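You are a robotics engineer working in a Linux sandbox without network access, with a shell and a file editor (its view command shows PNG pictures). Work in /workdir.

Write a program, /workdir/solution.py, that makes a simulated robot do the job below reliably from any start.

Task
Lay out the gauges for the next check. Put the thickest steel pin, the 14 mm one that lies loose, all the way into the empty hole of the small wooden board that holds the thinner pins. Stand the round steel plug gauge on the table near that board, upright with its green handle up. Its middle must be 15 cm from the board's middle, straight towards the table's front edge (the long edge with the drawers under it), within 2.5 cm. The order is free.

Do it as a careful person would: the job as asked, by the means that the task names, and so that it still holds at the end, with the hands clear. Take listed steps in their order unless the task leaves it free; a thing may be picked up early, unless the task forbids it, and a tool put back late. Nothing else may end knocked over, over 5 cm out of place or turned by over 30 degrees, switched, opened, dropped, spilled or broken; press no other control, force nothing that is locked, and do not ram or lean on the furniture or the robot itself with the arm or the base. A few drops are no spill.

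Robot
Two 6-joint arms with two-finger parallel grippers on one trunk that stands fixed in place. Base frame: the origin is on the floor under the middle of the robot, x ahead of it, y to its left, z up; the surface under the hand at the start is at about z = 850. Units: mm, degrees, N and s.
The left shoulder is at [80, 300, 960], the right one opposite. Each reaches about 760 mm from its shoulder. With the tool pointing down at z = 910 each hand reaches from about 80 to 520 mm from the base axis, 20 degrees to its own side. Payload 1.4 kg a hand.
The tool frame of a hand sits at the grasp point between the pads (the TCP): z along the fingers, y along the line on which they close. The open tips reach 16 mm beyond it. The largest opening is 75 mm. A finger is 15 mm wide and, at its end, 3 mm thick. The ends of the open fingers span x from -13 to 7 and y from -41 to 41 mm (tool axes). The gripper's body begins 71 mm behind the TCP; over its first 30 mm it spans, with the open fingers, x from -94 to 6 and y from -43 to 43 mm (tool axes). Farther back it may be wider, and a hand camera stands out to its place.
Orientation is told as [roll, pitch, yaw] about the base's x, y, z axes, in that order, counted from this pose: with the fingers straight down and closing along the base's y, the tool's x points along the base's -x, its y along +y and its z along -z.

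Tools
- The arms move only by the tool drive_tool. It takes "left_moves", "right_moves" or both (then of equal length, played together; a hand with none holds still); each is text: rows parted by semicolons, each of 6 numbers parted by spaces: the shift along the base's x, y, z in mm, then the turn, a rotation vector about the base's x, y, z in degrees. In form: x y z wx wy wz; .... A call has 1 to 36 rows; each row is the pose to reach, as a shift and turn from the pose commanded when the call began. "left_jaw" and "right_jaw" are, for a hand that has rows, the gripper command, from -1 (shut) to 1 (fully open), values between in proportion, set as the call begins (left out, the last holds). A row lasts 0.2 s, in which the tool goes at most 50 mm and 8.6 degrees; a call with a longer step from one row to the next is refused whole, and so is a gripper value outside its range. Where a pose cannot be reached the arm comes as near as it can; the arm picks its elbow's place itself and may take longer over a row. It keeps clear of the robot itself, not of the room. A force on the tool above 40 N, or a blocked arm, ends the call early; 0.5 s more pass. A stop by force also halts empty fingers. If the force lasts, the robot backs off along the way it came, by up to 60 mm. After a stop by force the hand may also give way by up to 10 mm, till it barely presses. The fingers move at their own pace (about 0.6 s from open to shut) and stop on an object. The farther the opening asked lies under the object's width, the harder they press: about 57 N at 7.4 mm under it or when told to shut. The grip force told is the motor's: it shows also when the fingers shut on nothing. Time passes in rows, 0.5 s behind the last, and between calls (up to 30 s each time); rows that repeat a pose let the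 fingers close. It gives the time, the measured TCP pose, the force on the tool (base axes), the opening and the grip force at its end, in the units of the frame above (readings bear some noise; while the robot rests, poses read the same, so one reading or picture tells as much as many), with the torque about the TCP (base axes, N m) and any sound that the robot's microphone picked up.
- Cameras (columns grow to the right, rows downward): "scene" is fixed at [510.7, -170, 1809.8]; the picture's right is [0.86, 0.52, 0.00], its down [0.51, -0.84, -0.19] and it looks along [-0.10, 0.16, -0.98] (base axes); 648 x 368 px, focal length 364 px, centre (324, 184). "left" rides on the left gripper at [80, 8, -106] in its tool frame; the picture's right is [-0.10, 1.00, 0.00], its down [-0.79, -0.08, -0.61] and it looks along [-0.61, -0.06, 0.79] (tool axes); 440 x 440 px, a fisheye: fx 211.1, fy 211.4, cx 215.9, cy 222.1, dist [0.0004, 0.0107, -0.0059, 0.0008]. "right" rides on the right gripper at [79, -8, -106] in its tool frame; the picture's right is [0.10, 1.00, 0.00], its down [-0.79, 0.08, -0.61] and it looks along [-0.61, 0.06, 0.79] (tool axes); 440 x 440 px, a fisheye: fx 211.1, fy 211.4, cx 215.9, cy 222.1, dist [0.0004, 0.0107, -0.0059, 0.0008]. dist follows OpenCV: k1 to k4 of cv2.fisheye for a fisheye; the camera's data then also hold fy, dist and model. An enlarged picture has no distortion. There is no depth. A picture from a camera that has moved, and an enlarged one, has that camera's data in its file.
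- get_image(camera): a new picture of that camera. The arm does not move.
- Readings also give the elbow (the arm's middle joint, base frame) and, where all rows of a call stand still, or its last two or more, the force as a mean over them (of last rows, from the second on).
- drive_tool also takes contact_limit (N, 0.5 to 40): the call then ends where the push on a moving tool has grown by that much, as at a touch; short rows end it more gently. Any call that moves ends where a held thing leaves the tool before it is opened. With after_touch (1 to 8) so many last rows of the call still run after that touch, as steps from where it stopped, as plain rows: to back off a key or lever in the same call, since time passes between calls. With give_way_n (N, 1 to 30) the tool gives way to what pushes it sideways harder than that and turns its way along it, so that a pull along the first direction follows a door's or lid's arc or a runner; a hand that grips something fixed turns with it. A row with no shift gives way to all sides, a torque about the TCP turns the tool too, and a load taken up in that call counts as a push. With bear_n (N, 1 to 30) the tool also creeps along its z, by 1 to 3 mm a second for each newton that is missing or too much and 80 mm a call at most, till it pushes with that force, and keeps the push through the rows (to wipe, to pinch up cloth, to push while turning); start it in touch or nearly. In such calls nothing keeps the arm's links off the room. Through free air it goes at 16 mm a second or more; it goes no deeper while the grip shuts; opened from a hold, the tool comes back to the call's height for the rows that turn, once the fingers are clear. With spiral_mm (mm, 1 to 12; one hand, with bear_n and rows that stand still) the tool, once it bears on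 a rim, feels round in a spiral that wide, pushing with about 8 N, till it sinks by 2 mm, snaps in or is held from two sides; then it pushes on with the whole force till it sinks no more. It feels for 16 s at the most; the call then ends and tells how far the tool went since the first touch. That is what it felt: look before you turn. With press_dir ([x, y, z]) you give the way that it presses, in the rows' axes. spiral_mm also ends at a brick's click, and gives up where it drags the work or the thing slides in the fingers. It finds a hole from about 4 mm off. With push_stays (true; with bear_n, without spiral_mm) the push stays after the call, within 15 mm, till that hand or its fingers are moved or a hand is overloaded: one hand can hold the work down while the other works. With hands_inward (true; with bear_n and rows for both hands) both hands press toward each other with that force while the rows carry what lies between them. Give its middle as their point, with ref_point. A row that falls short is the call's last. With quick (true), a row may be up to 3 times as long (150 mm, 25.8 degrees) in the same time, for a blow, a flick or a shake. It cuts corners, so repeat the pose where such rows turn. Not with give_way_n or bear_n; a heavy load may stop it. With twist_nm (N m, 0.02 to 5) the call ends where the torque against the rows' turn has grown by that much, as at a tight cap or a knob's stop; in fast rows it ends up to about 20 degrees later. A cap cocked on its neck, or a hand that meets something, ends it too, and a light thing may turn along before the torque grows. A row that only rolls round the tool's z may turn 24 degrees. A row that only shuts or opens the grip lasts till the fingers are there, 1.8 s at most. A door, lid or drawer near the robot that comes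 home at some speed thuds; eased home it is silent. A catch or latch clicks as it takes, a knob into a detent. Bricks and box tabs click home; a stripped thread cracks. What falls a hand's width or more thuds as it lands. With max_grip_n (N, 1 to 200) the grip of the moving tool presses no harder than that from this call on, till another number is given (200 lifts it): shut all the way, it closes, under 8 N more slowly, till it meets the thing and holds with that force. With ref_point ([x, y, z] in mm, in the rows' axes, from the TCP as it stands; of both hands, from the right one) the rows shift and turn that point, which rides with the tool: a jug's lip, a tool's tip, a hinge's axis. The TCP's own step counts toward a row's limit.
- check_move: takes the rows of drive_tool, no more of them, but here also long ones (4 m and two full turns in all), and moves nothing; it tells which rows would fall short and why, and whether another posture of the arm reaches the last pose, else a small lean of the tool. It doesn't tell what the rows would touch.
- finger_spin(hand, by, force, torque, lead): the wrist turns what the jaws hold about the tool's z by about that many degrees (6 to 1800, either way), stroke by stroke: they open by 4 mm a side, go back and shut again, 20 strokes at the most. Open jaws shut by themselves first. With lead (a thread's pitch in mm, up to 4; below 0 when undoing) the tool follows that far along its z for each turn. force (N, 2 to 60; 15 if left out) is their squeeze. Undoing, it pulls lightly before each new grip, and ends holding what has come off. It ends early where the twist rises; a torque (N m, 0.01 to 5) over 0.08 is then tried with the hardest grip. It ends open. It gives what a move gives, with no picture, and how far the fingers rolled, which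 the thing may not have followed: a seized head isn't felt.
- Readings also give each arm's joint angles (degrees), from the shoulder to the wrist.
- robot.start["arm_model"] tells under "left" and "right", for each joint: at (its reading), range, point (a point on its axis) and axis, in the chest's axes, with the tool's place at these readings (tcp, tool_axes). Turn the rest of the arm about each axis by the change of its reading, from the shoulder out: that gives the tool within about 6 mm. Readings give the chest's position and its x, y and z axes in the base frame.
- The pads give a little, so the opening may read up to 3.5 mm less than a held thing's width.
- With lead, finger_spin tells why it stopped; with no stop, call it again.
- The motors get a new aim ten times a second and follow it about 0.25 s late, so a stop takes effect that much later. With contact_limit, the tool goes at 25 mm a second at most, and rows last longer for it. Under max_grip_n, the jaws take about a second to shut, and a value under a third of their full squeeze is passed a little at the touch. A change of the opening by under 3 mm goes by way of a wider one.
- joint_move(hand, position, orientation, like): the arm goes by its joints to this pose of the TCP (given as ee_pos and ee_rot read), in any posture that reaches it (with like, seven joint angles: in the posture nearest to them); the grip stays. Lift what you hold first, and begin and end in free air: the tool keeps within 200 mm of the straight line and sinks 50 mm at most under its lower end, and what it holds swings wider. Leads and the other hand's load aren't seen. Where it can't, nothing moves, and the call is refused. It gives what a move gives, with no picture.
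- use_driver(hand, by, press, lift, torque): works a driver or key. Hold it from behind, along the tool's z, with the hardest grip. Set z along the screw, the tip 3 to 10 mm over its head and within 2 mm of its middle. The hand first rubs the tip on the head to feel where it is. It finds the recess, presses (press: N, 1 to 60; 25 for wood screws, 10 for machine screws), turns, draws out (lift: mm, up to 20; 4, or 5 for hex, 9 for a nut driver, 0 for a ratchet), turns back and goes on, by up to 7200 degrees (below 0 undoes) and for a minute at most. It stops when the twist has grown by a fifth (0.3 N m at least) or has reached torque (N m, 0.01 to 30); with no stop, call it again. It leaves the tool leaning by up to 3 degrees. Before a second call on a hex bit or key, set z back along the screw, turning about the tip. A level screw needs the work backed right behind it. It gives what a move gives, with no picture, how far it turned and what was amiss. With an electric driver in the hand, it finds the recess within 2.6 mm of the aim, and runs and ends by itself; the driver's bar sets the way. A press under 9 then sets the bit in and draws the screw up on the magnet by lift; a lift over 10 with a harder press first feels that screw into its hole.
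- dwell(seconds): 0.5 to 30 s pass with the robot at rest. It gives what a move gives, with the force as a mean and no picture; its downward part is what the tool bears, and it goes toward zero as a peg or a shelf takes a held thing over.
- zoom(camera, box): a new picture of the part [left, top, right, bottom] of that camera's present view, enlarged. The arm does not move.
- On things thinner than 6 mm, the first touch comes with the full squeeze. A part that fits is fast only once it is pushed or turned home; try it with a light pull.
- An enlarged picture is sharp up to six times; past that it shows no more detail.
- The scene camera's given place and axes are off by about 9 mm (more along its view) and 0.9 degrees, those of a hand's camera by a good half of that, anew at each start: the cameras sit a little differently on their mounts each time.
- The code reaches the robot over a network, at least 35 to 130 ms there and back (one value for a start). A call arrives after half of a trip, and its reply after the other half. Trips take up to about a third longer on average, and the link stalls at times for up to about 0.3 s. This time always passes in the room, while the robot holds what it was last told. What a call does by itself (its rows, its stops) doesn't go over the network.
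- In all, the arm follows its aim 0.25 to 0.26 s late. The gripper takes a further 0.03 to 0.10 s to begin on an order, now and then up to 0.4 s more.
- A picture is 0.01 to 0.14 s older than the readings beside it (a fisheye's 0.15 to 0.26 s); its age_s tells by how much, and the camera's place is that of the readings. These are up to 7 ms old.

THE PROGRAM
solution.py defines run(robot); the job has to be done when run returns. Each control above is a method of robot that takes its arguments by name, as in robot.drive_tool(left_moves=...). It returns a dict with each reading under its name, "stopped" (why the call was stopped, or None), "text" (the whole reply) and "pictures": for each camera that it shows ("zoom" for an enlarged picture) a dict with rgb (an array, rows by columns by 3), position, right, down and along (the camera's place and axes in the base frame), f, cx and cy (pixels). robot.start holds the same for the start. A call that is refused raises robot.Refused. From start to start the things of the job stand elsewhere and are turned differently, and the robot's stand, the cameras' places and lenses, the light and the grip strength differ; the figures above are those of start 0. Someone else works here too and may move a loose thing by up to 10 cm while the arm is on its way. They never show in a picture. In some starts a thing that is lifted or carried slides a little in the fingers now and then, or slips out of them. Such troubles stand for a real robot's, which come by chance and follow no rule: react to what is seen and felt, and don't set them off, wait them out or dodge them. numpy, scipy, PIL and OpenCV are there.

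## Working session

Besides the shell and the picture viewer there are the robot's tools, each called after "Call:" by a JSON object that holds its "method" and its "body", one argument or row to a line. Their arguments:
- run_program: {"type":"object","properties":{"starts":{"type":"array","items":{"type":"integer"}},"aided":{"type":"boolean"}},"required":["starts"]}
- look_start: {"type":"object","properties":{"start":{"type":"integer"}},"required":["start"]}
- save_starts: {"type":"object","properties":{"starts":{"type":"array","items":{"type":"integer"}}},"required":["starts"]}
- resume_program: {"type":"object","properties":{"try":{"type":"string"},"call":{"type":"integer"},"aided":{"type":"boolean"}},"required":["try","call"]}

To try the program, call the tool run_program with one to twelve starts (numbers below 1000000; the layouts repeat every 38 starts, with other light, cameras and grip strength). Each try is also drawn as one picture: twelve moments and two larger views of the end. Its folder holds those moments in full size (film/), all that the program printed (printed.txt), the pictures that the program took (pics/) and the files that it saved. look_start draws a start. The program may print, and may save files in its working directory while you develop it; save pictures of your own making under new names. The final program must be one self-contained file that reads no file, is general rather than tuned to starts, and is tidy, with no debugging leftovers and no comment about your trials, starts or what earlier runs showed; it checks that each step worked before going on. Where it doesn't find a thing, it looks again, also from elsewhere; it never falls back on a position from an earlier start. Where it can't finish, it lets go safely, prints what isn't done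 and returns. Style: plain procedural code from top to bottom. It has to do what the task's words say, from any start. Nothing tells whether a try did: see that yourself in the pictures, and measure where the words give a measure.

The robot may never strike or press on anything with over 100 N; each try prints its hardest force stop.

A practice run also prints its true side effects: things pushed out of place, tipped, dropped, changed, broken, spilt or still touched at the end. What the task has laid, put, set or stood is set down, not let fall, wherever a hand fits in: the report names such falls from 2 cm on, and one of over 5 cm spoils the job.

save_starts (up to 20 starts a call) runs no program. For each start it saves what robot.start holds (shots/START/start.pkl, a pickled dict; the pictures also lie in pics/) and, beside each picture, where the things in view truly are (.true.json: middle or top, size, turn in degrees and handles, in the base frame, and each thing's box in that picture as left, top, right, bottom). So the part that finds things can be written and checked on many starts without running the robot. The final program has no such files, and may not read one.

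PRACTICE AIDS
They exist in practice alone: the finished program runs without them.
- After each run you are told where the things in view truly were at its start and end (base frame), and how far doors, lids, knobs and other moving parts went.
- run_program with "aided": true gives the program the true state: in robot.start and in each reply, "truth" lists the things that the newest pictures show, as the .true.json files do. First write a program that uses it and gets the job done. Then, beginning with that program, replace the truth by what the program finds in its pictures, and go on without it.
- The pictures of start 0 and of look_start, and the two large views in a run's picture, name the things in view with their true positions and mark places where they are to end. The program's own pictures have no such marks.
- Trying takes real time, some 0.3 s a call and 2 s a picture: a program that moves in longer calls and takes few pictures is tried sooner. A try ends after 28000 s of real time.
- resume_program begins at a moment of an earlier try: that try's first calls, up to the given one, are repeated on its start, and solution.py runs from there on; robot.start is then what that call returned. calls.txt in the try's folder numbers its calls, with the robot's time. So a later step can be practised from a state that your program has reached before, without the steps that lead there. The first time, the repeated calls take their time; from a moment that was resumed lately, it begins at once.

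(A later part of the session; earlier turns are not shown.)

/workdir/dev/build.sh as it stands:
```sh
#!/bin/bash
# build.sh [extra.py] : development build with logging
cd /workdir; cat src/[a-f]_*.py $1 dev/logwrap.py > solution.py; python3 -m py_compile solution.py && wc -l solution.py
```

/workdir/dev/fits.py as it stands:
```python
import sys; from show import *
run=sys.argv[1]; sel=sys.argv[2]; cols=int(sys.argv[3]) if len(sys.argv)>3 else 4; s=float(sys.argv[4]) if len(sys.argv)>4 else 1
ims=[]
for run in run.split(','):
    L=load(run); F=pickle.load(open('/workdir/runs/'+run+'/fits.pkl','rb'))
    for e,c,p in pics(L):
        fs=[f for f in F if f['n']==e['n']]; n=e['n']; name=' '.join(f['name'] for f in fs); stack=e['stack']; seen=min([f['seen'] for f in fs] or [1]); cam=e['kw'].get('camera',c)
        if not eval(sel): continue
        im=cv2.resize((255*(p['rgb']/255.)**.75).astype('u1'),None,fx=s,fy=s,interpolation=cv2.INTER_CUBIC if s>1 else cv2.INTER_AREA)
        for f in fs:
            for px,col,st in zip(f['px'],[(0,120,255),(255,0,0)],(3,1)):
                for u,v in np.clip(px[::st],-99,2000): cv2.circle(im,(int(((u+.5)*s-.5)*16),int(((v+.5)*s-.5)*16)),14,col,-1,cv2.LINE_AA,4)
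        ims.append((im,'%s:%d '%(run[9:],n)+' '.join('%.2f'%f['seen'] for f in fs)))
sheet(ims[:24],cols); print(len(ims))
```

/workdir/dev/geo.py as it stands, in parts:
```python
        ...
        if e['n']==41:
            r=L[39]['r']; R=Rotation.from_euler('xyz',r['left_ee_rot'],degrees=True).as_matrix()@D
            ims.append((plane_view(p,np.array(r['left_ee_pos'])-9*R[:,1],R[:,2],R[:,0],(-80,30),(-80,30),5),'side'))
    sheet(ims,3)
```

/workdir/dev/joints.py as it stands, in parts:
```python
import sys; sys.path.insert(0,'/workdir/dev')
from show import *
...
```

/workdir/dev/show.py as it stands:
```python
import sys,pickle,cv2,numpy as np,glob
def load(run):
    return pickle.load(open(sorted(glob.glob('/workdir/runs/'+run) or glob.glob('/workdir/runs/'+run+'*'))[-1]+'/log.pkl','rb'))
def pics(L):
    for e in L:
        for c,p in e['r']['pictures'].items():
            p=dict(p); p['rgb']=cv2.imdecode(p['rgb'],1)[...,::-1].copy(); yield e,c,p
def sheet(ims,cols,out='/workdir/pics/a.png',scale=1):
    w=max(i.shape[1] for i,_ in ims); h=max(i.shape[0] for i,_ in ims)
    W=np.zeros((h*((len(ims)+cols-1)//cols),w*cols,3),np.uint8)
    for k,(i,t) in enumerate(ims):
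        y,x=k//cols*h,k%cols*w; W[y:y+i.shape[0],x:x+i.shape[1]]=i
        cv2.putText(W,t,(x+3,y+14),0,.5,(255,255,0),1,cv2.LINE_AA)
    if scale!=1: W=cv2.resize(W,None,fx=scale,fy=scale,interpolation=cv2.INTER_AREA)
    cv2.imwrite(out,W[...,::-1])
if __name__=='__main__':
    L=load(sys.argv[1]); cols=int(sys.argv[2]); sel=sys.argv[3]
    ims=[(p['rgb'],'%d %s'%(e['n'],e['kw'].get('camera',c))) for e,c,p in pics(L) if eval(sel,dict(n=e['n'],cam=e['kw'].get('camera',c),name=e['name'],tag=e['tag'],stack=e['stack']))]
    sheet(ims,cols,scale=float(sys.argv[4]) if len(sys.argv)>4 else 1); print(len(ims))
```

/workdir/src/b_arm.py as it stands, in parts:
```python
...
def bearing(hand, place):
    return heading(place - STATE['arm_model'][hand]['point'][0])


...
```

View /workdir/runs/016_start0/film.png

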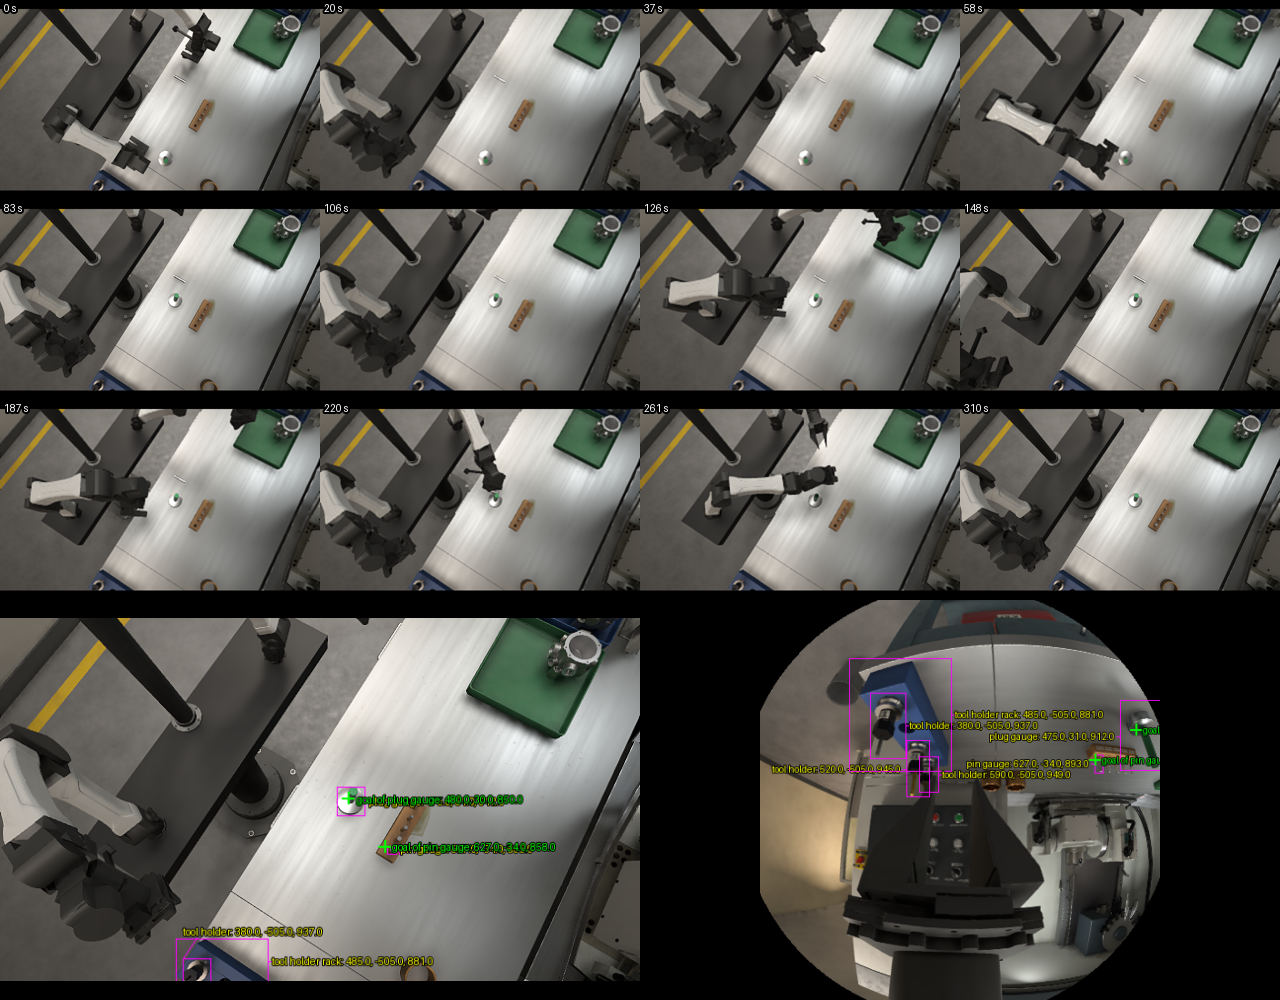

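```bash
cd /workdir; grep " fit " runs/016_start0/notes.txt | awk '$1<172' | cut -c1-120; python3 dev/fits.py 016_start0 "'pin' in name and (n<16 or 140<n<172 or 90<n<100)" 6 0.6
```

```text
  2 fit  [392.2 290.4 898. ] d [ 1.2 -9.2 -6.9] [ 0. -0.  0.] seen 0.9
  4 fit  [ 387.1 -302.1  893.2] d [ 9.4 -1.9 -8.9] [-0.  0.  0.] seen 0.91
  8 fit board [644.7  21.8 881. ] d [-1.3 -3.2  1. ] [ 0.  -0.2 -0. ] seen 0.92
  9 fit plug [ 597.2 -259.2  851. ] d [-0.8  2.8  1. ] [ 0.1 -0.7  0. ] seen 0.66
 10 fit pin [449.8 138.  856.6] d [-6.  -0.4 -0.2] [-0.   0.8  0. ] seen 0.6
 11 fit pin [ 861.9 -233.5  856.8] d [ 3.8 -0.2  4.6] [ 0.   6.5 -0. ] seen 0.15
 12 fit pin [666.5 -24.5 856.6] d [ 6.7 -0.4 -5.7] [-0.   9.9  0. ] seen 0.54
 13 fit pin [ 382.9 -348.6  857.8] d [6.1 0.8 8.1] [-0.   9.7  0. ] seen 0.45
 14 fit pin [665.9  77.5 856.1] d [15.7 -0.9 -7.9] [ -0.1 -10.1  -0. ] seen 0.43
 15 fit pin [ 773.3 -372.4  856.8] d [-0.3 -0.2  4.5] [-0.  -0.7  0. ] seen 0.05
 19 fit board [644.7  21.9 881. ] d [-2.3 -3.1  1. ] [ 0.  -0.2 -0.1] seen 0.92
 20 fit plug [ 597.3 -259.2  850.9] d [-0.7  1.8  0.9] [ 0.  -0.8  0. ] seen 0.63
 21 fit pin [449.8 138.1 856.5] d [-5.9 -0.5 -2.2] [-0.   0.9  0. ] seen 0.56
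 22 fit pin [680.   69.9 856. ] d [  7.1  -1.  -17.2] [-0.  -9.7 -0. ] seen 0.51
 23 fit pin [ 382.8 -332.3  857. ] d [ 7.2  0.  -8. ] [  0.  -10.2   0. ] seen 0.46
 24 fit pin [ 843.9 -239.1  856.3] d [ -3.1  -0.7 -14.1] [ 0.  -8.5  0. ] seen 0.24
 25 fit pin [666.3 -24.5 857. ] d [ 7.2 -0.  -3.8] [-0. 10.  0.] seen 0.53
 26 fit pin [643.3 446.4 859.7] d [-10.6   2.7  13.1] [ 0.1 20.3 -0. ] seen 0.44
 32 fit board [628.2  56.6 861.6] d [ 19.2  -5.4 -18.4] [2.7 3.  2.5] seen 0.95
 34 fit plug [ 511.8 -141.3  891. ] d [ -3.4 -10.7  41. ] [-4.3 -3.2 -0. ] seen 0.22
 40 fit board [627.7  20.6 865.5] d [ 12.7   4.6 -14.5] [-1.9  1.9 -0.3] seen 0.92
 43 fit board [644.7  21.9 880.9] d [-2.3 -3.1  0.9] [ 0.  -0.3 -0. ] seen 0.91
 44 fit plug [ 597.3 -259.2  850.9] d [-0.7  1.8  0.9] [ 0.  -0.8  0. ] seen 0.63
 47 fit plug [ 580.3 -250.8  841.4] d [-16.9   8.4  -9.6] [-0.7  1.6  0. ] seen 0.83
 50 fit plug [ 590.6 -247.1  849.6] d [ 1.8  0.1 -0.4] [-0.3 -0.  -0. ] seen 0.78
 53 fit plug [ 589.6 -245.6  851.7] d [-0.8  0.4  1.7] [-0.1 -0.1 -0. ] seen 0.76
 60 fit board [644.7  21.9 881. ] d [-2.3 -2.1  1. ] [ 0.  -0.2 -0. ] seen 0.92
 61 fit plug [489.3  22.2 852.9] d [ 3.3 -6.8  2.9] [-0.1 -1.  -0. ] seen 0.94
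 62 fit pin [449.8 137.7 857.3] d [-0.3  0.3 -0.2] [0.  0.7 0. ] seen 0.63
 63 fit pin [ 842.3 -239.5  856.3] d [  1.2  -0.7 -15.7] [ 0.  8. -0.] seen 0.24
 64 fit pin [ 382.6 -332.5  856.6] d [ 6.  -0.4 -2.4] [  0.  -10.2  -0. ] seen 0.48
 65 fit pin [682.2  99.9 856.6] d [ 6.  -0.4  1.1] [-0.  -5.8 -0. ] seen 0.26
 66 fit pin [666.3 -24.5 856.7] d [ 7.1 -0.3 -3.8] [-0. 10.  0.] seen 0.54
 67 fit pin [640.5 -67.1 857. ] d [-1.2 -0.   9.8] [ 0.  10.1 -0. ] seen 0.37
 71 fit board [644.7  21.9 880.9] d [-2.3 -3.1  0.9] [ 0.  -0.3 -0. ] seen 0.92
 72 fit plug [489.3  22.2 853. ] d [ 3.3 -6.8  3. ] [-0.1 -1.  -0. ] seen 0.94
 73 fit pin [449.7 138.1 856.5] d [-5.9 -0.5 -4.3] [-0.   0.9  0. ] seen 0.56
 74 fit pin [ 850.8 -236.7  856.5] d [ 2.5 -0.5 -6.9] [ 0.   7.1 -0. ] seen 0.19
 75 fit pin [680.1  69.2 856.2] d [  8.4  -0.8 -13.6] [-0.  -9.8 -0. ] seen 0.47
 76 fit pin [ 382.8 -332.3  857. ] d [ 7.2  0.  -8. ] [  0.  -10.2   0. ] seen 0.46
 77 fit pin [666.3 -24.5 856.9] d [ 7.2 -0.1 -3.8] [-0. 10.  0.] seen 0.51
 78 fit pin [642.9 440.  859.5] d [-9.7  2.5  2.5] [ 0.   2.1 -0. ] seen 0.2
 84 fit board [596.9  76.2 874.3] d [10.9  2.2 -5.7] [1.7 7.1 1.4] seen 0.58
 86 fit board [ 801.2 -208.8  865.3] d [ 14.1   0.6 -14.7] [ 7.4  0.2 -0.2] seen 0.45
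 92 fit board [638.7  28.1 877. ] d [ 1.  -2.8 -3. ] [-0.2  0.7  0.5] seen 0.94
 94 fit plug [482.9  30.1 849.6] d [ 3.4  2.5 -0.4] [0.3 0.1 0. ] seen 0.67
 96 fit pin [447.1 154.4 838.2] d [ -1.6 -18.8   3.1] [ 7.1  5.3 -0. ] seen 0.54
 98 fit pin [667.8 462.5 848.8] d [-3.5 -8.2 13.8] [-1.7 -4.7 -0. ] seen 0.74
102 fit pin [681.7 466.8 844.8] d [ 5.4 -4.  13.6] [ 0.4  7.6 -0. ] seen 0.48
106 fit board [644.7  21.9 880.9] d [-2.3 -2.1  0.9] [ 0.  -0.3 -0. ] seen 0.92
107 fit plug [489.3  22.2 852.8] d [ 3.3 -6.8  2.8] [-0. -1. -0.] seen 0.94
108 fit pin [449.8 137.8 857.2] d [-0.2  0.2 -0.2] [-0.   0.7  0. ] seen 0.63
109 fit pin [ 850.7 -236.8  856.5] d [ 2.5 -0.5 -7. ] [ 0.   7.1 -0. ] seen 0.2
110 fit pin [674.1 103.2 855.9] d [10.7 -1.1  5.2] [ 0.   9.3 -0. ] seen 0.26
111 fit pin [ 382.7 -332.5  856.8] d [ 6.7 -0.2 -6.2] [  0.  -10.2   0. ] seen 0.46
112 fit pin [666.4 -24.6 856.7] d [ 6.7 -0.3 -5.8] [-0.   9.9  0. ] seen 0.53
113 fit pin [472.7 -17.8 856.8] d [ 2.4 -0.2 -3. ] [-0.  -1.1 -0. ] seen 0.19
117 fit board [644.7  21.9 881. ] d [-2.3 -2.1  1. ] [ 0.  -0.3 -0. ] seen 0.92
118 fit plug [489.2  22.3 852.9] d [ 3.2 -6.7  2.9] [-0. -1. -0.] seen 0.95
119 fit pin [449.8 138.1 856.5] d [-5.9 -0.5 -0.2] [-0.   0.9  0. ] seen 0.56
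120 fit pin [ 851.4 -236.6  856.5] d [ 2.5 -0.5 -6.2] [ 0.   6.5 -0. ] seen 0.18
121 fit pin [ 382.9 -348.6  857.8] d [6.1 0.8 8.1] [-0.   9.7  0. ] seen 0.45
122 fit pin [640.6 -67.1 857. ] d [-0.8 -0.  11.7] [ 0.  10.2 -0. ] seen 0.43
123 fit pin [680.1  69.2 855.9] d [  7.5  -1.1 -19.8] [-0.  -9.7 -0. ] seen 0.46
124 fit pin [666.3 -24.5 856.6] d [ 7.1 -0.4 -3.8] [-0. 10.  0.] seen 0.54
130 fit board [594.1  65.3 875.7] d [10.6 -2.3 -4.3] [2.8 7.8 2.6] seen 0.61
136 fit board [637.8  28.6 877.4] d [-0.1 -2.3 -2.6] [-0.2  0.7  1.5] seen 0.94
138 fit plug [482.8  30.7 849.1] d [ 4.2  3.2 -0.9] [0.4 0.  0. ] seen 0.72
140 fit pin [662.1 463.4 848.8] d [-2.6 -8.2 12.1] [-1.5 -4.3 -0. ] seen 0.73
144 fit pin [665.4 468.9 851.9] d [5.7 3.  2.9] [ 2.6  6.2 -0. ] seen 0.47
148 fit board [644.7  21.9 881. ] d [-2.3 -3.1  1. ] [ 0.  -0.2 -0.1] seen 0.92
149 fit plug [489.3  22.3 852.8] d [ 3.3 -6.7  2.8] [ 0. -1. -0.] seen 0.95
150 fit pin [449.6 140.9 857.1] d [2.9 0.1 1.6] [-0.   0.4  0. ] seen 0.94
154 fit pin [408.1 126.8 854. ] d [-13.9  -3.1 -41.5] [-1.2  2.7  0. ] seen 0.41
158 fit board [644.7  21.9 881. ] d [-2.3 -2.1  1. ] [ 0.  -0.3 -0. ] seen 0.91
159 fit plug [489.3  22.2 852.5] d [ 3.3 -6.8  2.5] [-0.1 -1.1 -0. ] seen 0.92
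160 fit pin [418.7 383.6 857.8] d [5.3 0.8 9.6] [ 0.  -5.5  0. ] seen 0.18
161 fit pin [456.7  59.4 857.9] d [-2.7  0.9 -0.2] [ 0.  -6.3  0. ] seen 0.72
165 fit pin [446.2  81.9 851.9] d [24.4 -5.9 -4.9] [0.5 2.3 0. ] seen 0.89
168 fit pin [449.9  79.4 856.3] d [-3.4 -0.7  0.5] [ 0.8 -0.1 -0. ] seen 0.88
171 fit pin [451.4  77.4 856.9] d [-2.4 -0.1 -1.8] [ 0.1 -0.2 -0. ] seen 0.91
16
```

View /workdir/pics/a.png

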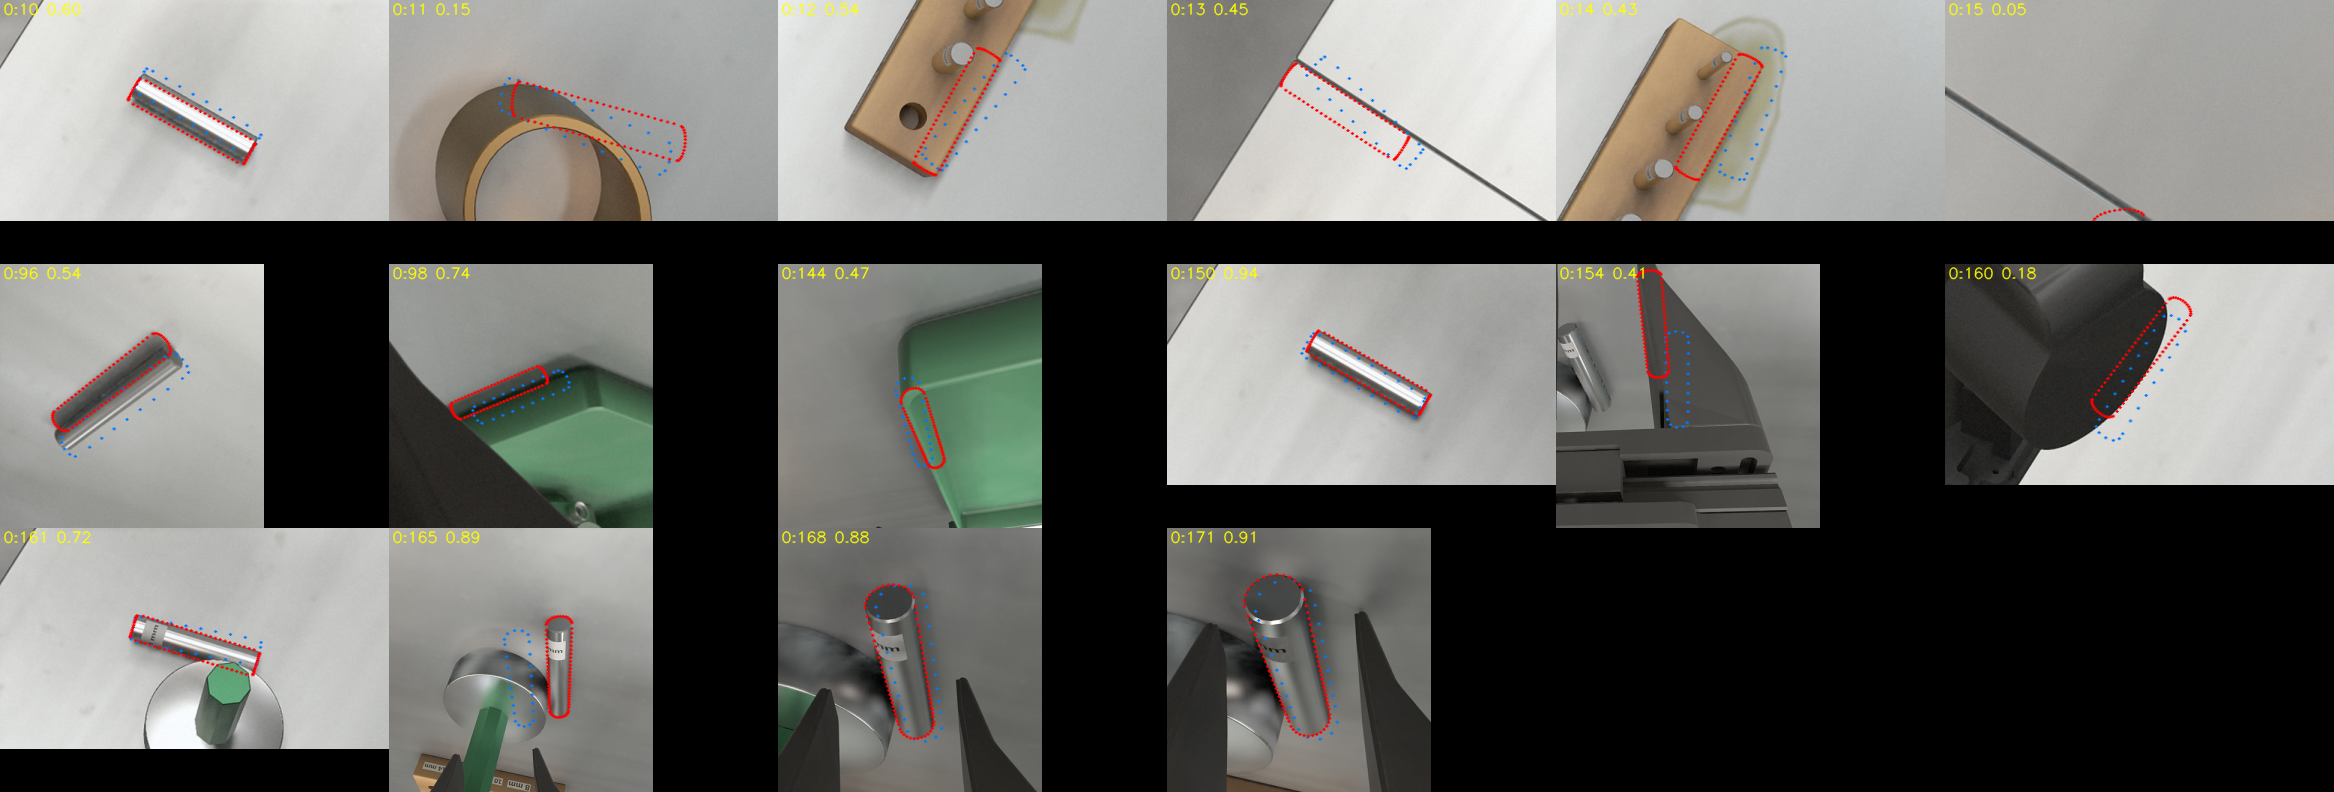

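```bash
cd /workdir; cat > /tmp/q.py <<'E'
import sys; sys.path.insert(0,'/workdir/dev')
from show import *
L=load('016_start0')
print(L[0]['r']['arm_model']['left']['range'])
for e in L:
    if e['n'] in (27,68,79,114,125,131,141,142,145,146,151,152,155,162):
        r=e['r']; print(e['n'],r['time'],r['left_ee_pos'],r['left_ee_rot'],r['left_joint angles'],r['left_ft_force'],len(e['kw'].get('left_moves','').split(';')))
        if e['n'] in (79,145,151,155): print('   ',[l for l in r['text'].split('\n') if 'reach' in l or 'stop' in l]); print('   ',e['kw']['left_moves'].split(';')[-1], e['stack'])
for e in L:
    if e['n'] in(145,): print(e['kw']['left_moves'].replace(';','\n'))
E
python3 /tmp/q.py
```

```text
[[-148.0, 173.0], [-88.0, 118.0], [0.0, 0.0], [2.0, 175.0], [-88.0, 88.0], [2.0, 178.0], [-118.0, 118.0]]
27 31.6 [352.2, 114.8, 1116.7] [-0.9, -22.1, -24.8] [32.4, 14.7, 0.0, 55.2, 88.1, 91.9, 7.0] [-5.5, 2.5, -6.9] 20
68 89.7 [221.8, 480.0, 1160.1] [0.2, -35.2, 44.8] [-48.8, -15.2, 0.0, 77.5, 82.6, 87.9, -3.3] [0.2, -1.5, -3.8] 11
79 99.1 [279.3, 298.9, 1139.2] [2.6, -28.6, 10.0] [5.0, -15.4, 0.0, 80.7, 87.6, 99.7, 13.3] [-1.5, -1.0, -3.5] 20
    ['left hand out of reach, approached as far as the arm can: row 11 (row 11: joint 4 at its end (1 is at the shoulder); short by 17.0 mm and 3.0 degrees)']
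     133.61 -368.82 -44.78 -3.41 13.46 -70.16 ['send', 'move', 'park', 'find_things', 'run', 'run', '<module>', '_run_code']
114 145.6 [220.5, 480.5, 1161.8] [0.2, -35.3, 45.1] [-49.2, -15.1, 0.0, 77.0, 82.9, 87.8, -3.4] [-0.2, -2.3, -6.8] 11
125 154.4 [248.4, 365.4, 1148.7] [3.1, -31.7, 22.5] [-14.6, -20.9, 0.0, 82.3, 87.5, 97.2, 6.8] [-1.0, 1.3, -3.2] 20
131 162.1 [299.0, 370.4, 1086.7] [0.3, -34.6, 16.0] [-16.3, -22.3, 0.0, 101.4, 66.3, 90.2, -0.3] [2.3, -0.5, 4.7] 8
141 175.9 [573.0, 450.3, 1028.3] [0.1, -38.4, -4.3] [-19.2, 39.7, 0.0, 45.0, 59.3, 75.7, -18.9] [-11.1, -4.3, -6.2] 16
142 178.5 [631.7, 465.4, 940.9] [-0.1, -38.2, -4.5] [-18.8, 57.5, 0.0, 33.1, 53.5, 75.8, -18.7] [6.0, 2.8, 4.0] 10
145 186.7 [554.6, 440.8, 1127.4] [0.0, -44.7, 10.1] [-17.1, 49.0, 0.0, 3.8, 82.8, 85.1, -5.0] [4.0, 1.2, 5.3] 28
    ['stops so far: 1', 'stopped in row 28 (left hand): the arm was blocked; the commanded pose is now the measured one']
     -334.24 -95.18 154.80 0.12 2.90 19.57 ['send', 'move', 'park', 'find_things', 'run', 'run', '<module>', '_run_code']
146 189.3 [555.9, 441.8, 1042.9] [-2.1, -30.9, 11.4] [-17.1, 51.8, 0.0, 15.9, 81.7, 85.0, -4.9] [-9.2, -2.5, -8.4] 1
151 199.1 [420.6, 190.7, 865.3] [2.2, -0.4, 1.8] [15.8, 36.5, 0.0, 82.6, 61.2, 92.2, 17.6] [13.1, 10.5, 19.3] 17
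    ['stops so far: 2']
     -187.23 -280.24 -6.93 -0.45 23.39 -10.21 ['send', 'move', 'pick_pin', 'place_pin', 'run', 'run', '<module>', '_run_code']
152 201.4 [339.1, 105.2, 913.7] [-4.4, 14.2, 0.3] [26.6, 34.7, 0.0, 78.4, 77.7, 79.6, 26.4] [0.6, 1.6, -2.5] 9
155 206.4 [345.4, 163.5, 1056.8] [-6.6, -5.8, 4.3] [20.4, 13.8, 0.0, 70.9, 87.3, 86.4, 24.6] [2.1, -0.4, -0.2] 24
    ['left hand out of reach, approached as far as the arm can: row 14 (row 14: joint 4 at its end (1 is at the shoulder); short by 12.0 mm and 1.0 degrees)', 'stops so far: 2']
     -44.38 265.38 172.33 11.35 -47.29 14.90 ['send', 'move', 'park', 'find_things', 'run', 'run', '<module>', '_run_code']
162 212.3 [375.0, 86.2, 1040.0] [-10.5, -21.2, 17.4] [33.4, 11.6, 0.0, 78.8, 67.9, 99.2, 47.0] [-0.7, 0.4, 0.8] 5
-1.88 0.26 19.53 0.33 -0.97 0.00
 -4.43 0.39 26.02 0.27 -0.80 0.00
 -7.16 0.57 27.44 0.02 -0.06 0.00
 -10.03 0.52 37.64 0.03 -0.09 -0.02
 -19.24 -2.67 30.82 -1.04 2.81 0.00
 -37.27 -8.92 10.48 -3.18 8.67 0.20
 -59.34 -16.46 -4.83 -5.39 14.97 0.32
 -89.10 -26.33 -10.60 -7.82 22.32 0.41
 -92.39 -27.30 6.83 -7.47 21.32 0.37
 -92.94 -27.50 -4.13 -7.97 22.56 0.43
 -80.49 -23.95 33.96 -5.38 15.66 0.93
 -68.03 -20.40 72.04 -2.80 8.76 1.42
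 -70.26 -20.55 98.06 -1.29 4.25 2.12
 -72.50 -20.69 124.07 0.23 -0.26 2.81
 -95.00 -27.10 126.76 0.22 -0.05 4.26
 -117.43 -33.49 129.48 0.22 0.17 5.70
 -139.67 -39.82 132.19 0.22 0.37 7.14
 -161.54 -46.05 134.88 0.22 0.58 8.55
 -182.91 -52.13 137.52 0.22 0.79 9.94
 -206.18 -58.85 138.80 0.07 1.67 11.27
 -226.09 -64.50 141.27 0.08 1.86 12.56
 -245.08 -69.90 143.63 0.08 2.04 13.79
 -263.03 -74.99 145.86 0.09 2.22 14.96
 -279.84 -79.76 147.96 0.10 2.38 16.04
 -295.42 -84.18 149.92 0.11 2.53 17.06
 -309.71 -88.23 151.71 0.11 2.67 17.98
 -322.66 -91.90 153.34 0.12 2.79 18.82
 -334.24 -95.18 154.80 0.12 2.90 19.57
```

```bash
cd /workdir; cat > dev/x2.py <<'E'

def experiment(robot):
    def p(tag, r): print(tag, r['time'], r['left_ee_pos'], r['left_ee_rot'], r['left_joint angles'], r['stopped'])
    p('start', robot.start)
    for s in (0.5, 1, 2): p('dwell', robot.dwell(seconds=s))
    p('zero', robot.drive_tool(left_moves='0 0 0 0 0 0'))
    p('dwell', robot.dwell(seconds=1))
    p('back', robot.drive_tool(left_moves='-20 0 0 0 0 0; -40 0 0 0 0 0; -60 0 0 0 0 0'))
    p('dwell', robot.dwell(seconds=1))
    print(list(robot.get_image(camera='scene').keys()))
E
dev/build.sh dev/x2.py
```

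```text
986 solution.py
```

Call:
{"method": "resume_program", "body": {
  "try": "016_start0",
  "call": 145,
  "aided": true
}}

```text
start 0: the program ran to its end; ended at 198 s after 8 calls; force stops 0; side effects: none; picture: runs/017_start0/film.png
truly, at the start (base frame, mm): pin gauge middle [435.0, 150.0, 857.0], turned -90.0 degrees; 14 mm hole top [630.0, -34.0, 858.0], turned -90.0 degrees; plug gauge middle [583.0, -250.0, 912.0], turned 21.0 degrees; loading table top [690.0, 271.0, 850.0], turned -90.0 degrees; tool holder middle [380.0, -505.0, 937.0], turned -90.0 degrees; tool holder rack middle [485.0, -505.0, 881.0], turned 0.0 degrees; tool holder middle [520.0, -505.0, 945.0], turned -90.0 degrees; tool holder middle [590.0, -505.0, 949.0], turned -90.0 degrees; right table drawer middle [482.0, -60.0, 726.0], slid to 0.0 (shut 0.0, open 320.0); pin gauge middle [630.0, 94.0, 893.0], turned -90.0 degrees; pin gauge middle [630.0, 62.0, 893.0], turned -90.0 degrees; left table drawer middle [482.0, 590.0, 726.0], slid to 0.0 (shut 0.0, open 320.0); pin gauge middle [630.0, 30.0, 893.0], turned -90.0 degrees; pin gauge block middle [630.0, 30.0, 865.0], turned -90.0 degrees; pin gauge middle [630.0, -2.0, 893.0], turned -90.0 degrees; bronze sleeve middle [825.0, -350.0, 877.0], turned -70.0 degrees
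truly, at the end (base frame, mm): pin gauge middle [435.0, 150.0, 857.0], turned -90.0 degrees; 14 mm hole top [630.0, -34.0, 858.0], turned -90.0 degrees; plug gauge middle [475.0, 31.0, 912.0], turned 60.0 degrees; loading table top [690.0, 271.0, 850.0], turned -90.0 degrees; left table drawer middle [482.0, 590.0, 726.0], slid to 0.0 (shut 0.0, open 320.0); parts tray middle [737.0, 625.0, 867.0], turned -90.0 degrees; sponge middle [430.0, 800.0, 866.0]; pin gauge middle [630.0, -2.0, 893.0], turned -90.0 degrees; pin gauge middle [630.0, 30.0, 893.0], turned -90.0 degrees; machined pump housing middle [795.0, 694.0, 898.0], turned -87.0 degrees; pin gauge middle [630.0, 62.0, 893.0], turned -90.0 degrees; pin gauge block middle [630.0, 30.0, 865.0], turned -90.0 degrees; right table drawer middle [482.0, -60.0, 726.0], slid to 0.0 (shut 0.0, open 320.0); tool holder middle [380.0, -505.0, 937.0], turned -90.0 degrees
truly, parts that move: right table drawer slides from 0 (shut) to 320 (open) mm: 0 at the start, 0 to 0 on the way, 0 at the end; left table drawer slides from 0 (shut) to 320 (open) mm: 0 at the start, 0 to 0 on the way, 0 at the end; cycle start button slides from 0 (shut) to 4 (open) mm: -0 at the start, -0 to -0 on the way, -0 at the end
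start 186.7 [554.8, 441.2, 1127.5] [0.0, -44.7, 10.1] [-17.1, 49.0, 0.0, 3.8, 82.8, 85.1, -5.0] stopped in row 28 (left hand): the arm was blocked; the commanded pose is now the measured one
dwell 187.8 [552.4, 440.5, 1109.7] [-0.6, -41.0, 10.5] [-17.1, 49.0, 0.0, 6.9, 83.3, 85.1, -5.0] None
dwell 189.3 [556.3, 441.8, 1041.0] [-2.1, -30.7, 11.4] [-17.1, 52.0, 0.0, 15.9, 81.7, 85.0, -4.9] stopped (left hand): the arm was blocked; the commanded pose is now the measured one
dwell 190.6 [554.9, 442.0, 926.2] [-3.8, -16.5, 12.2] [-17.3, 61.5, 0.0, 23.1, 79.3, 84.8, -4.9] stopped (left hand): the arm was blocked; the commanded pose is now the measured one
zero 194.0 [516.9, 430.3, 836.1] [-5.4, 0.2, 12.3] [-17.3, 72.8, 0.0, 22.4, 85.5, 84.7, -5.0] stopped in row 1 (left hand): the arm was blocked; the commanded pose is now the measured one
dwell 195.6 [513.7, 429.1, 827.3] [-5.4, 1.4, 12.3] [-17.3, 73.6, 0.0, 23.0, 85.3, 84.7, -5.0] None
back 196.7 [462.5, 430.7, 836.1] [-5.2, -1.0, 12.6] [-19.3, 48.9, 0.0, 67.9, 62.8, 84.7, -6.8] None
dwell 198.3 [474.1, 434.8, 845.8] [-4.8, -4.1, 12.5] [-19.4, 48.1, 0.0, 66.7, 61.7, 84.7, -6.8] None
['stopped', 'text', 'taken', 'truth', 'pictures']
```

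```bash
cd /workdir; cat > /tmp/q.py <<'E'
import sys,re,glob,pickle,collections
C=collections.Counter(); ex={}
for f in glob.glob('/workdir/runs/*/log.pkl'):
    for e in pickle.load(open(f,'rb'))[1:]:
        for l in e['r']['text'].split('\n'):
            if re.match(r'(left|right)_|time:|chest',l): continue
            k=re.sub(r'-?[\d.]+','#',l)[:110]; C[k]+=1; ex[k]=(f[14:-8],e['n'],l[:260])
for k,v in C.most_common(): print(v,ex[k])
E
python3 /tmp/q.py | cut -c1-330 | head -40
```

```text
538 ('008_start4', 55, '3.03 times; it has an f, cx and cy of its own')
451 ('008_start4', 49, "right joints allow a turn about the tool's z of: [120.0, -110.0]")
333 ('008_start4', 53, "left joints allow a turn about the tool's z of: [150.0, -90.0]")
300 ('008_start4', 56, 'taken')
195 ('008_start4', 53, 'stops so far: 1')
18 ('009_start4', 29, 'every row is in reach')
10 ('008_start4', 19, 'stopped in row 11 (right hand): the arm was blocked; the commanded pose is now the measured one')
7 ('010_start4', 79, 'stops so far: 2, the hardest at 40 N')
5 ('008_start4', 47, 'right hand out of reach, approached as far as the arm can: row 1 (row 1: the arm would meet the other arm; short by 3.0 mm and 0.0 degrees)')
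4 ('004_start0', 78, 'stopped in row 2 (left hand): the held thing left the tool; the commanded pose is now the measured one')
3 ('016_start0', 146, 'stopped in row 11 (left hand): the arm was blocked; the commanded pose is now the measured one')
3 ('016_start0', 155, 'left hand out of reach, approached as far as the arm can: row 14 (row 14: joint 4 at its end (1 is at the shoulder); short by 12.0 mm and 1.0 degrees)')
2 ('017_start0', 3, 'stopped (left hand): the arm was blocked; the commanded pose is now the measured one')
2 ('008_start4', 42, 'left hand out of reach, approached as far as the arm can: row 7 (row 7: the arm would meet the other arm; short by 8.0 mm and 2.0 degrees)')
2 ('011_start4', 76, 'the right tool went since the first touch: [1.1, -0.1, -0.5]')
1 ('012_start22', 27, "right hand out of reach, approached as far as the arm can: row 1 (row 1: the arm can't take that pose from this posture; short by 0.0 mm and 4.0 degrees)")
1 ('010_start4', 52, 'stopped in row 20 (left hand): the arm was blocked (hand on something outside); the commanded pose is now the measured one')
1 ('010_start4', 60, 'right hand out of reach, approached as far as the arm can: row 20 (row 20: joint 4 at its end (1 is at the shoulder); short by 8.0 mm and 1.0 degrees)')
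1 ('010_start4', 61, 'stopped in row 17 (right hand): the force on the tool passed its limit at 40 N (the readings are from after the stop); the commanded pose is now the measured one')
1 ('012_start3', 24, 'stopped in row 14 (right hand): the held thing left the tool; the commanded pose is now the measured one')
1 ('008_start4', 51, 'heard: thud')
```

```bash
cd /workdir; for s in 11 14 3; do echo == $s; grep  "tip-hole\|ROUND\|STOP\|REACH\|END\|offset\|grip\|SOUND" runs/016_start$s/notes.txt | cut -c1-130; done
```

```text
== 11
 10 ROUND 14 plug off [  16.2 -245.7   -3.2] spot [441.   -9.7 850. ]
 19 ROUND 13 plug off [ -62.9 -279.9   -3. ] spot [441.   -9.7 850. ]
 37 ROUND 12 plug off [ -2.7 -16.1  -1.6] spot [441.   -9.7 850. ]
 55 ROUND 11 plug off [-1.2  0.2 -1.6] spot [439.8  -9.6 848.4]
 55 grip ('left', array([ 1.,  0., -0.]), 8, 0)
 74 offset [ -1.   39.9 -64. ] [-0.7 -0.2  0.1]
 77 offset [  3.6  -1.9 -24.8] [-0.3 -0.4 -0. ]
 80 offset [ 2.4 -1.9  0.9] [-0.1 -0.7 -0.1]
 83 offset [ 0.6 -0.2  1.2] [ 0.1 -0.1 -0. ]
 93 tip-hole [-16.8 -12.8  65.5] lean [-7.5  1.6 -0.5] held [23.3 -0.1  9.9]
 98 tip-hole [-1.1 -7.   8.7] lean [-8.2  0.7 -0.6] held [23.4 -0.1 10.1]
 99 tip-hole [5.  0.7 0.2] lean [-12.2  -0.4  -1.3] held [23.4 -0.1 10.1]
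100 tip-hole [-3.7  1.2 -3.4] lean [-6.1 -0.1 -0.3] held [23.4 -0.1 10.1]
103 tip-hole [ -7.8   1.6 -19.3] lean [ 1.5 -0.5 -0. ] held [23.6  0.   9.8]
104 tip-hole [ -5.5   0.5 -26.7] lean [ 1.2 -0.  -0. ] held [23.6  0.   9.8]
109 tip-hole [ -2.5   0.1 -22.1] lean [ 2.   0.1 -0. ] held [20.6  0.2  8.1]
114 END 22.12 [ 0.1  0.5 -1.7]
== 14
 11 ROUND 14 plug off [ 126.1 -166.7    0.5] spot [527.8  80.1 850. ]
 31 ROUND 13 plug off [0.3 1.2 1.1] spot [528.1  81.2 851.1]
 31 grip ('left', array([ 1.  , -0.01, -0.  ]), 8, 0)
 50 offset [ 13.3  -8.6 -55.6] [-0.5 -0.1  0.1]
 53 offset [ -0.2  -4.1 -28.7] [-0.3 -0.7 -0.1]
 56 offset [-0.6 -0.8 -2.8] [ 0.2 -0.1 -0.1]
 59 offset [-0.3 -0.2  1.6] [ 0.1  0.  -0. ]
 69 tip-hole [-50.9   9.9  79.9] lean [-9.1  0.3 -0.7] held [24.  -0.3 10.1]
 74 tip-hole [ 7.2 -2.9 17.2] lean [-10.    0.6  -0.9] held [24.1 -0.3  9.9]
 75 tip-hole [ 5.5  1.4 -0.5] lean [-11.5   0.1  -1.2] held [24.1 -0.3  9.9]
 76 tip-hole [-3.1  3.  -4.4] lean [-5.7 -0.1 -0.3] held [24.1 -0.3  9.9]
 79 tip-hole [ -4.6   2.8 -15. ] lean [ 1.6 -0.2 -0. ] held [24.  -0.3  9.9]
 80 tip-hole [ -1.6   2.3 -22. ] lean [ 0.7  0.1 -0. ] held [24.  -0.3  9.9]
 85 tip-hole [ -2.3   0.1 -22.2] lean [ 0.8 -0.1 -0. ] held [21.8 -0.2  7.7]
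 90 END 22.24 [1.2 0.6 1.3]
== 3
 11 ROUND 14 plug off [ 60.5 -89.3  -0.5] spot [458.3  65.  850. ]
 29 ROUND 13 plug off [-3.9  1.8 -0.8] spot [454.5  66.7 849.2]
 29 grip ('left', array([ 1.,  0., -0.]), 8, 0)
 41 STOPPED stopped in row 9 (left hand): the held thing left the tool; the commanded pose is now the measured one
 47 ROUND 12 plug off [-3.9  1.8 -0.6] spot [454.4  66.8 849.4]
 47 grip ('left', array([1., 0., 0.]), 8, 0)
 66 offset [ -7.8   7.6 -59.4] [-5.1 -3.7  0.4]
 69 offset [  2.6   0.2 -19.7] [-1.1 -0.5  0.1]
 72 offset [ 1.6 -1.3  2.4] [0.8 1.  0. ]
 75 offset [ 1.6 -0.3  3.1] [ 0.5  0.5 -0. ]
 78 offset [ 0.  -0.3  3. ] [0.3 0.5 0. ]
 81 offset [ 0.2 -1.5 -0.9] [-0.1 -0.4 -0.1]
 91 tip-hole [-78.4  -2.9  74.2] lean [-9.3 -0.9 -0.8] held [31.3 -0.7  6.6]
 96 tip-hole [ 0.7  4.4 12.9] lean [-7.9  0.2 -0.5] held [31.4 -0.7  6.3]
 97 tip-hole [ 5.5 -0.1 -0.4] lean [-11.9   0.1  -1.2] held [31.4 -0.7  6.3]
 98 tip-hole [-3.5 -0.6 -4.2] lean [-5.9  0.1 -0.3] held [31.4 -0.7  6.3]
101 tip-hole [ -5.3  -0.6 -18. ] lean [ 1.4 -0.2 -0. ] held [31.2 -0.7  6.5]
102 tip-hole [ -3.3   0.  -22.1] lean [ 0.6  0.1 -0. ] held [31.2 -0.7  6.5]
107 tip-hole [ -3.9  -0.4 -22.2] lean [ 1.7  0.5 -0. ] held [23.7 -0.9  3.2]
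112 END 22.2 [-2.5  2.4 -0.7]
```

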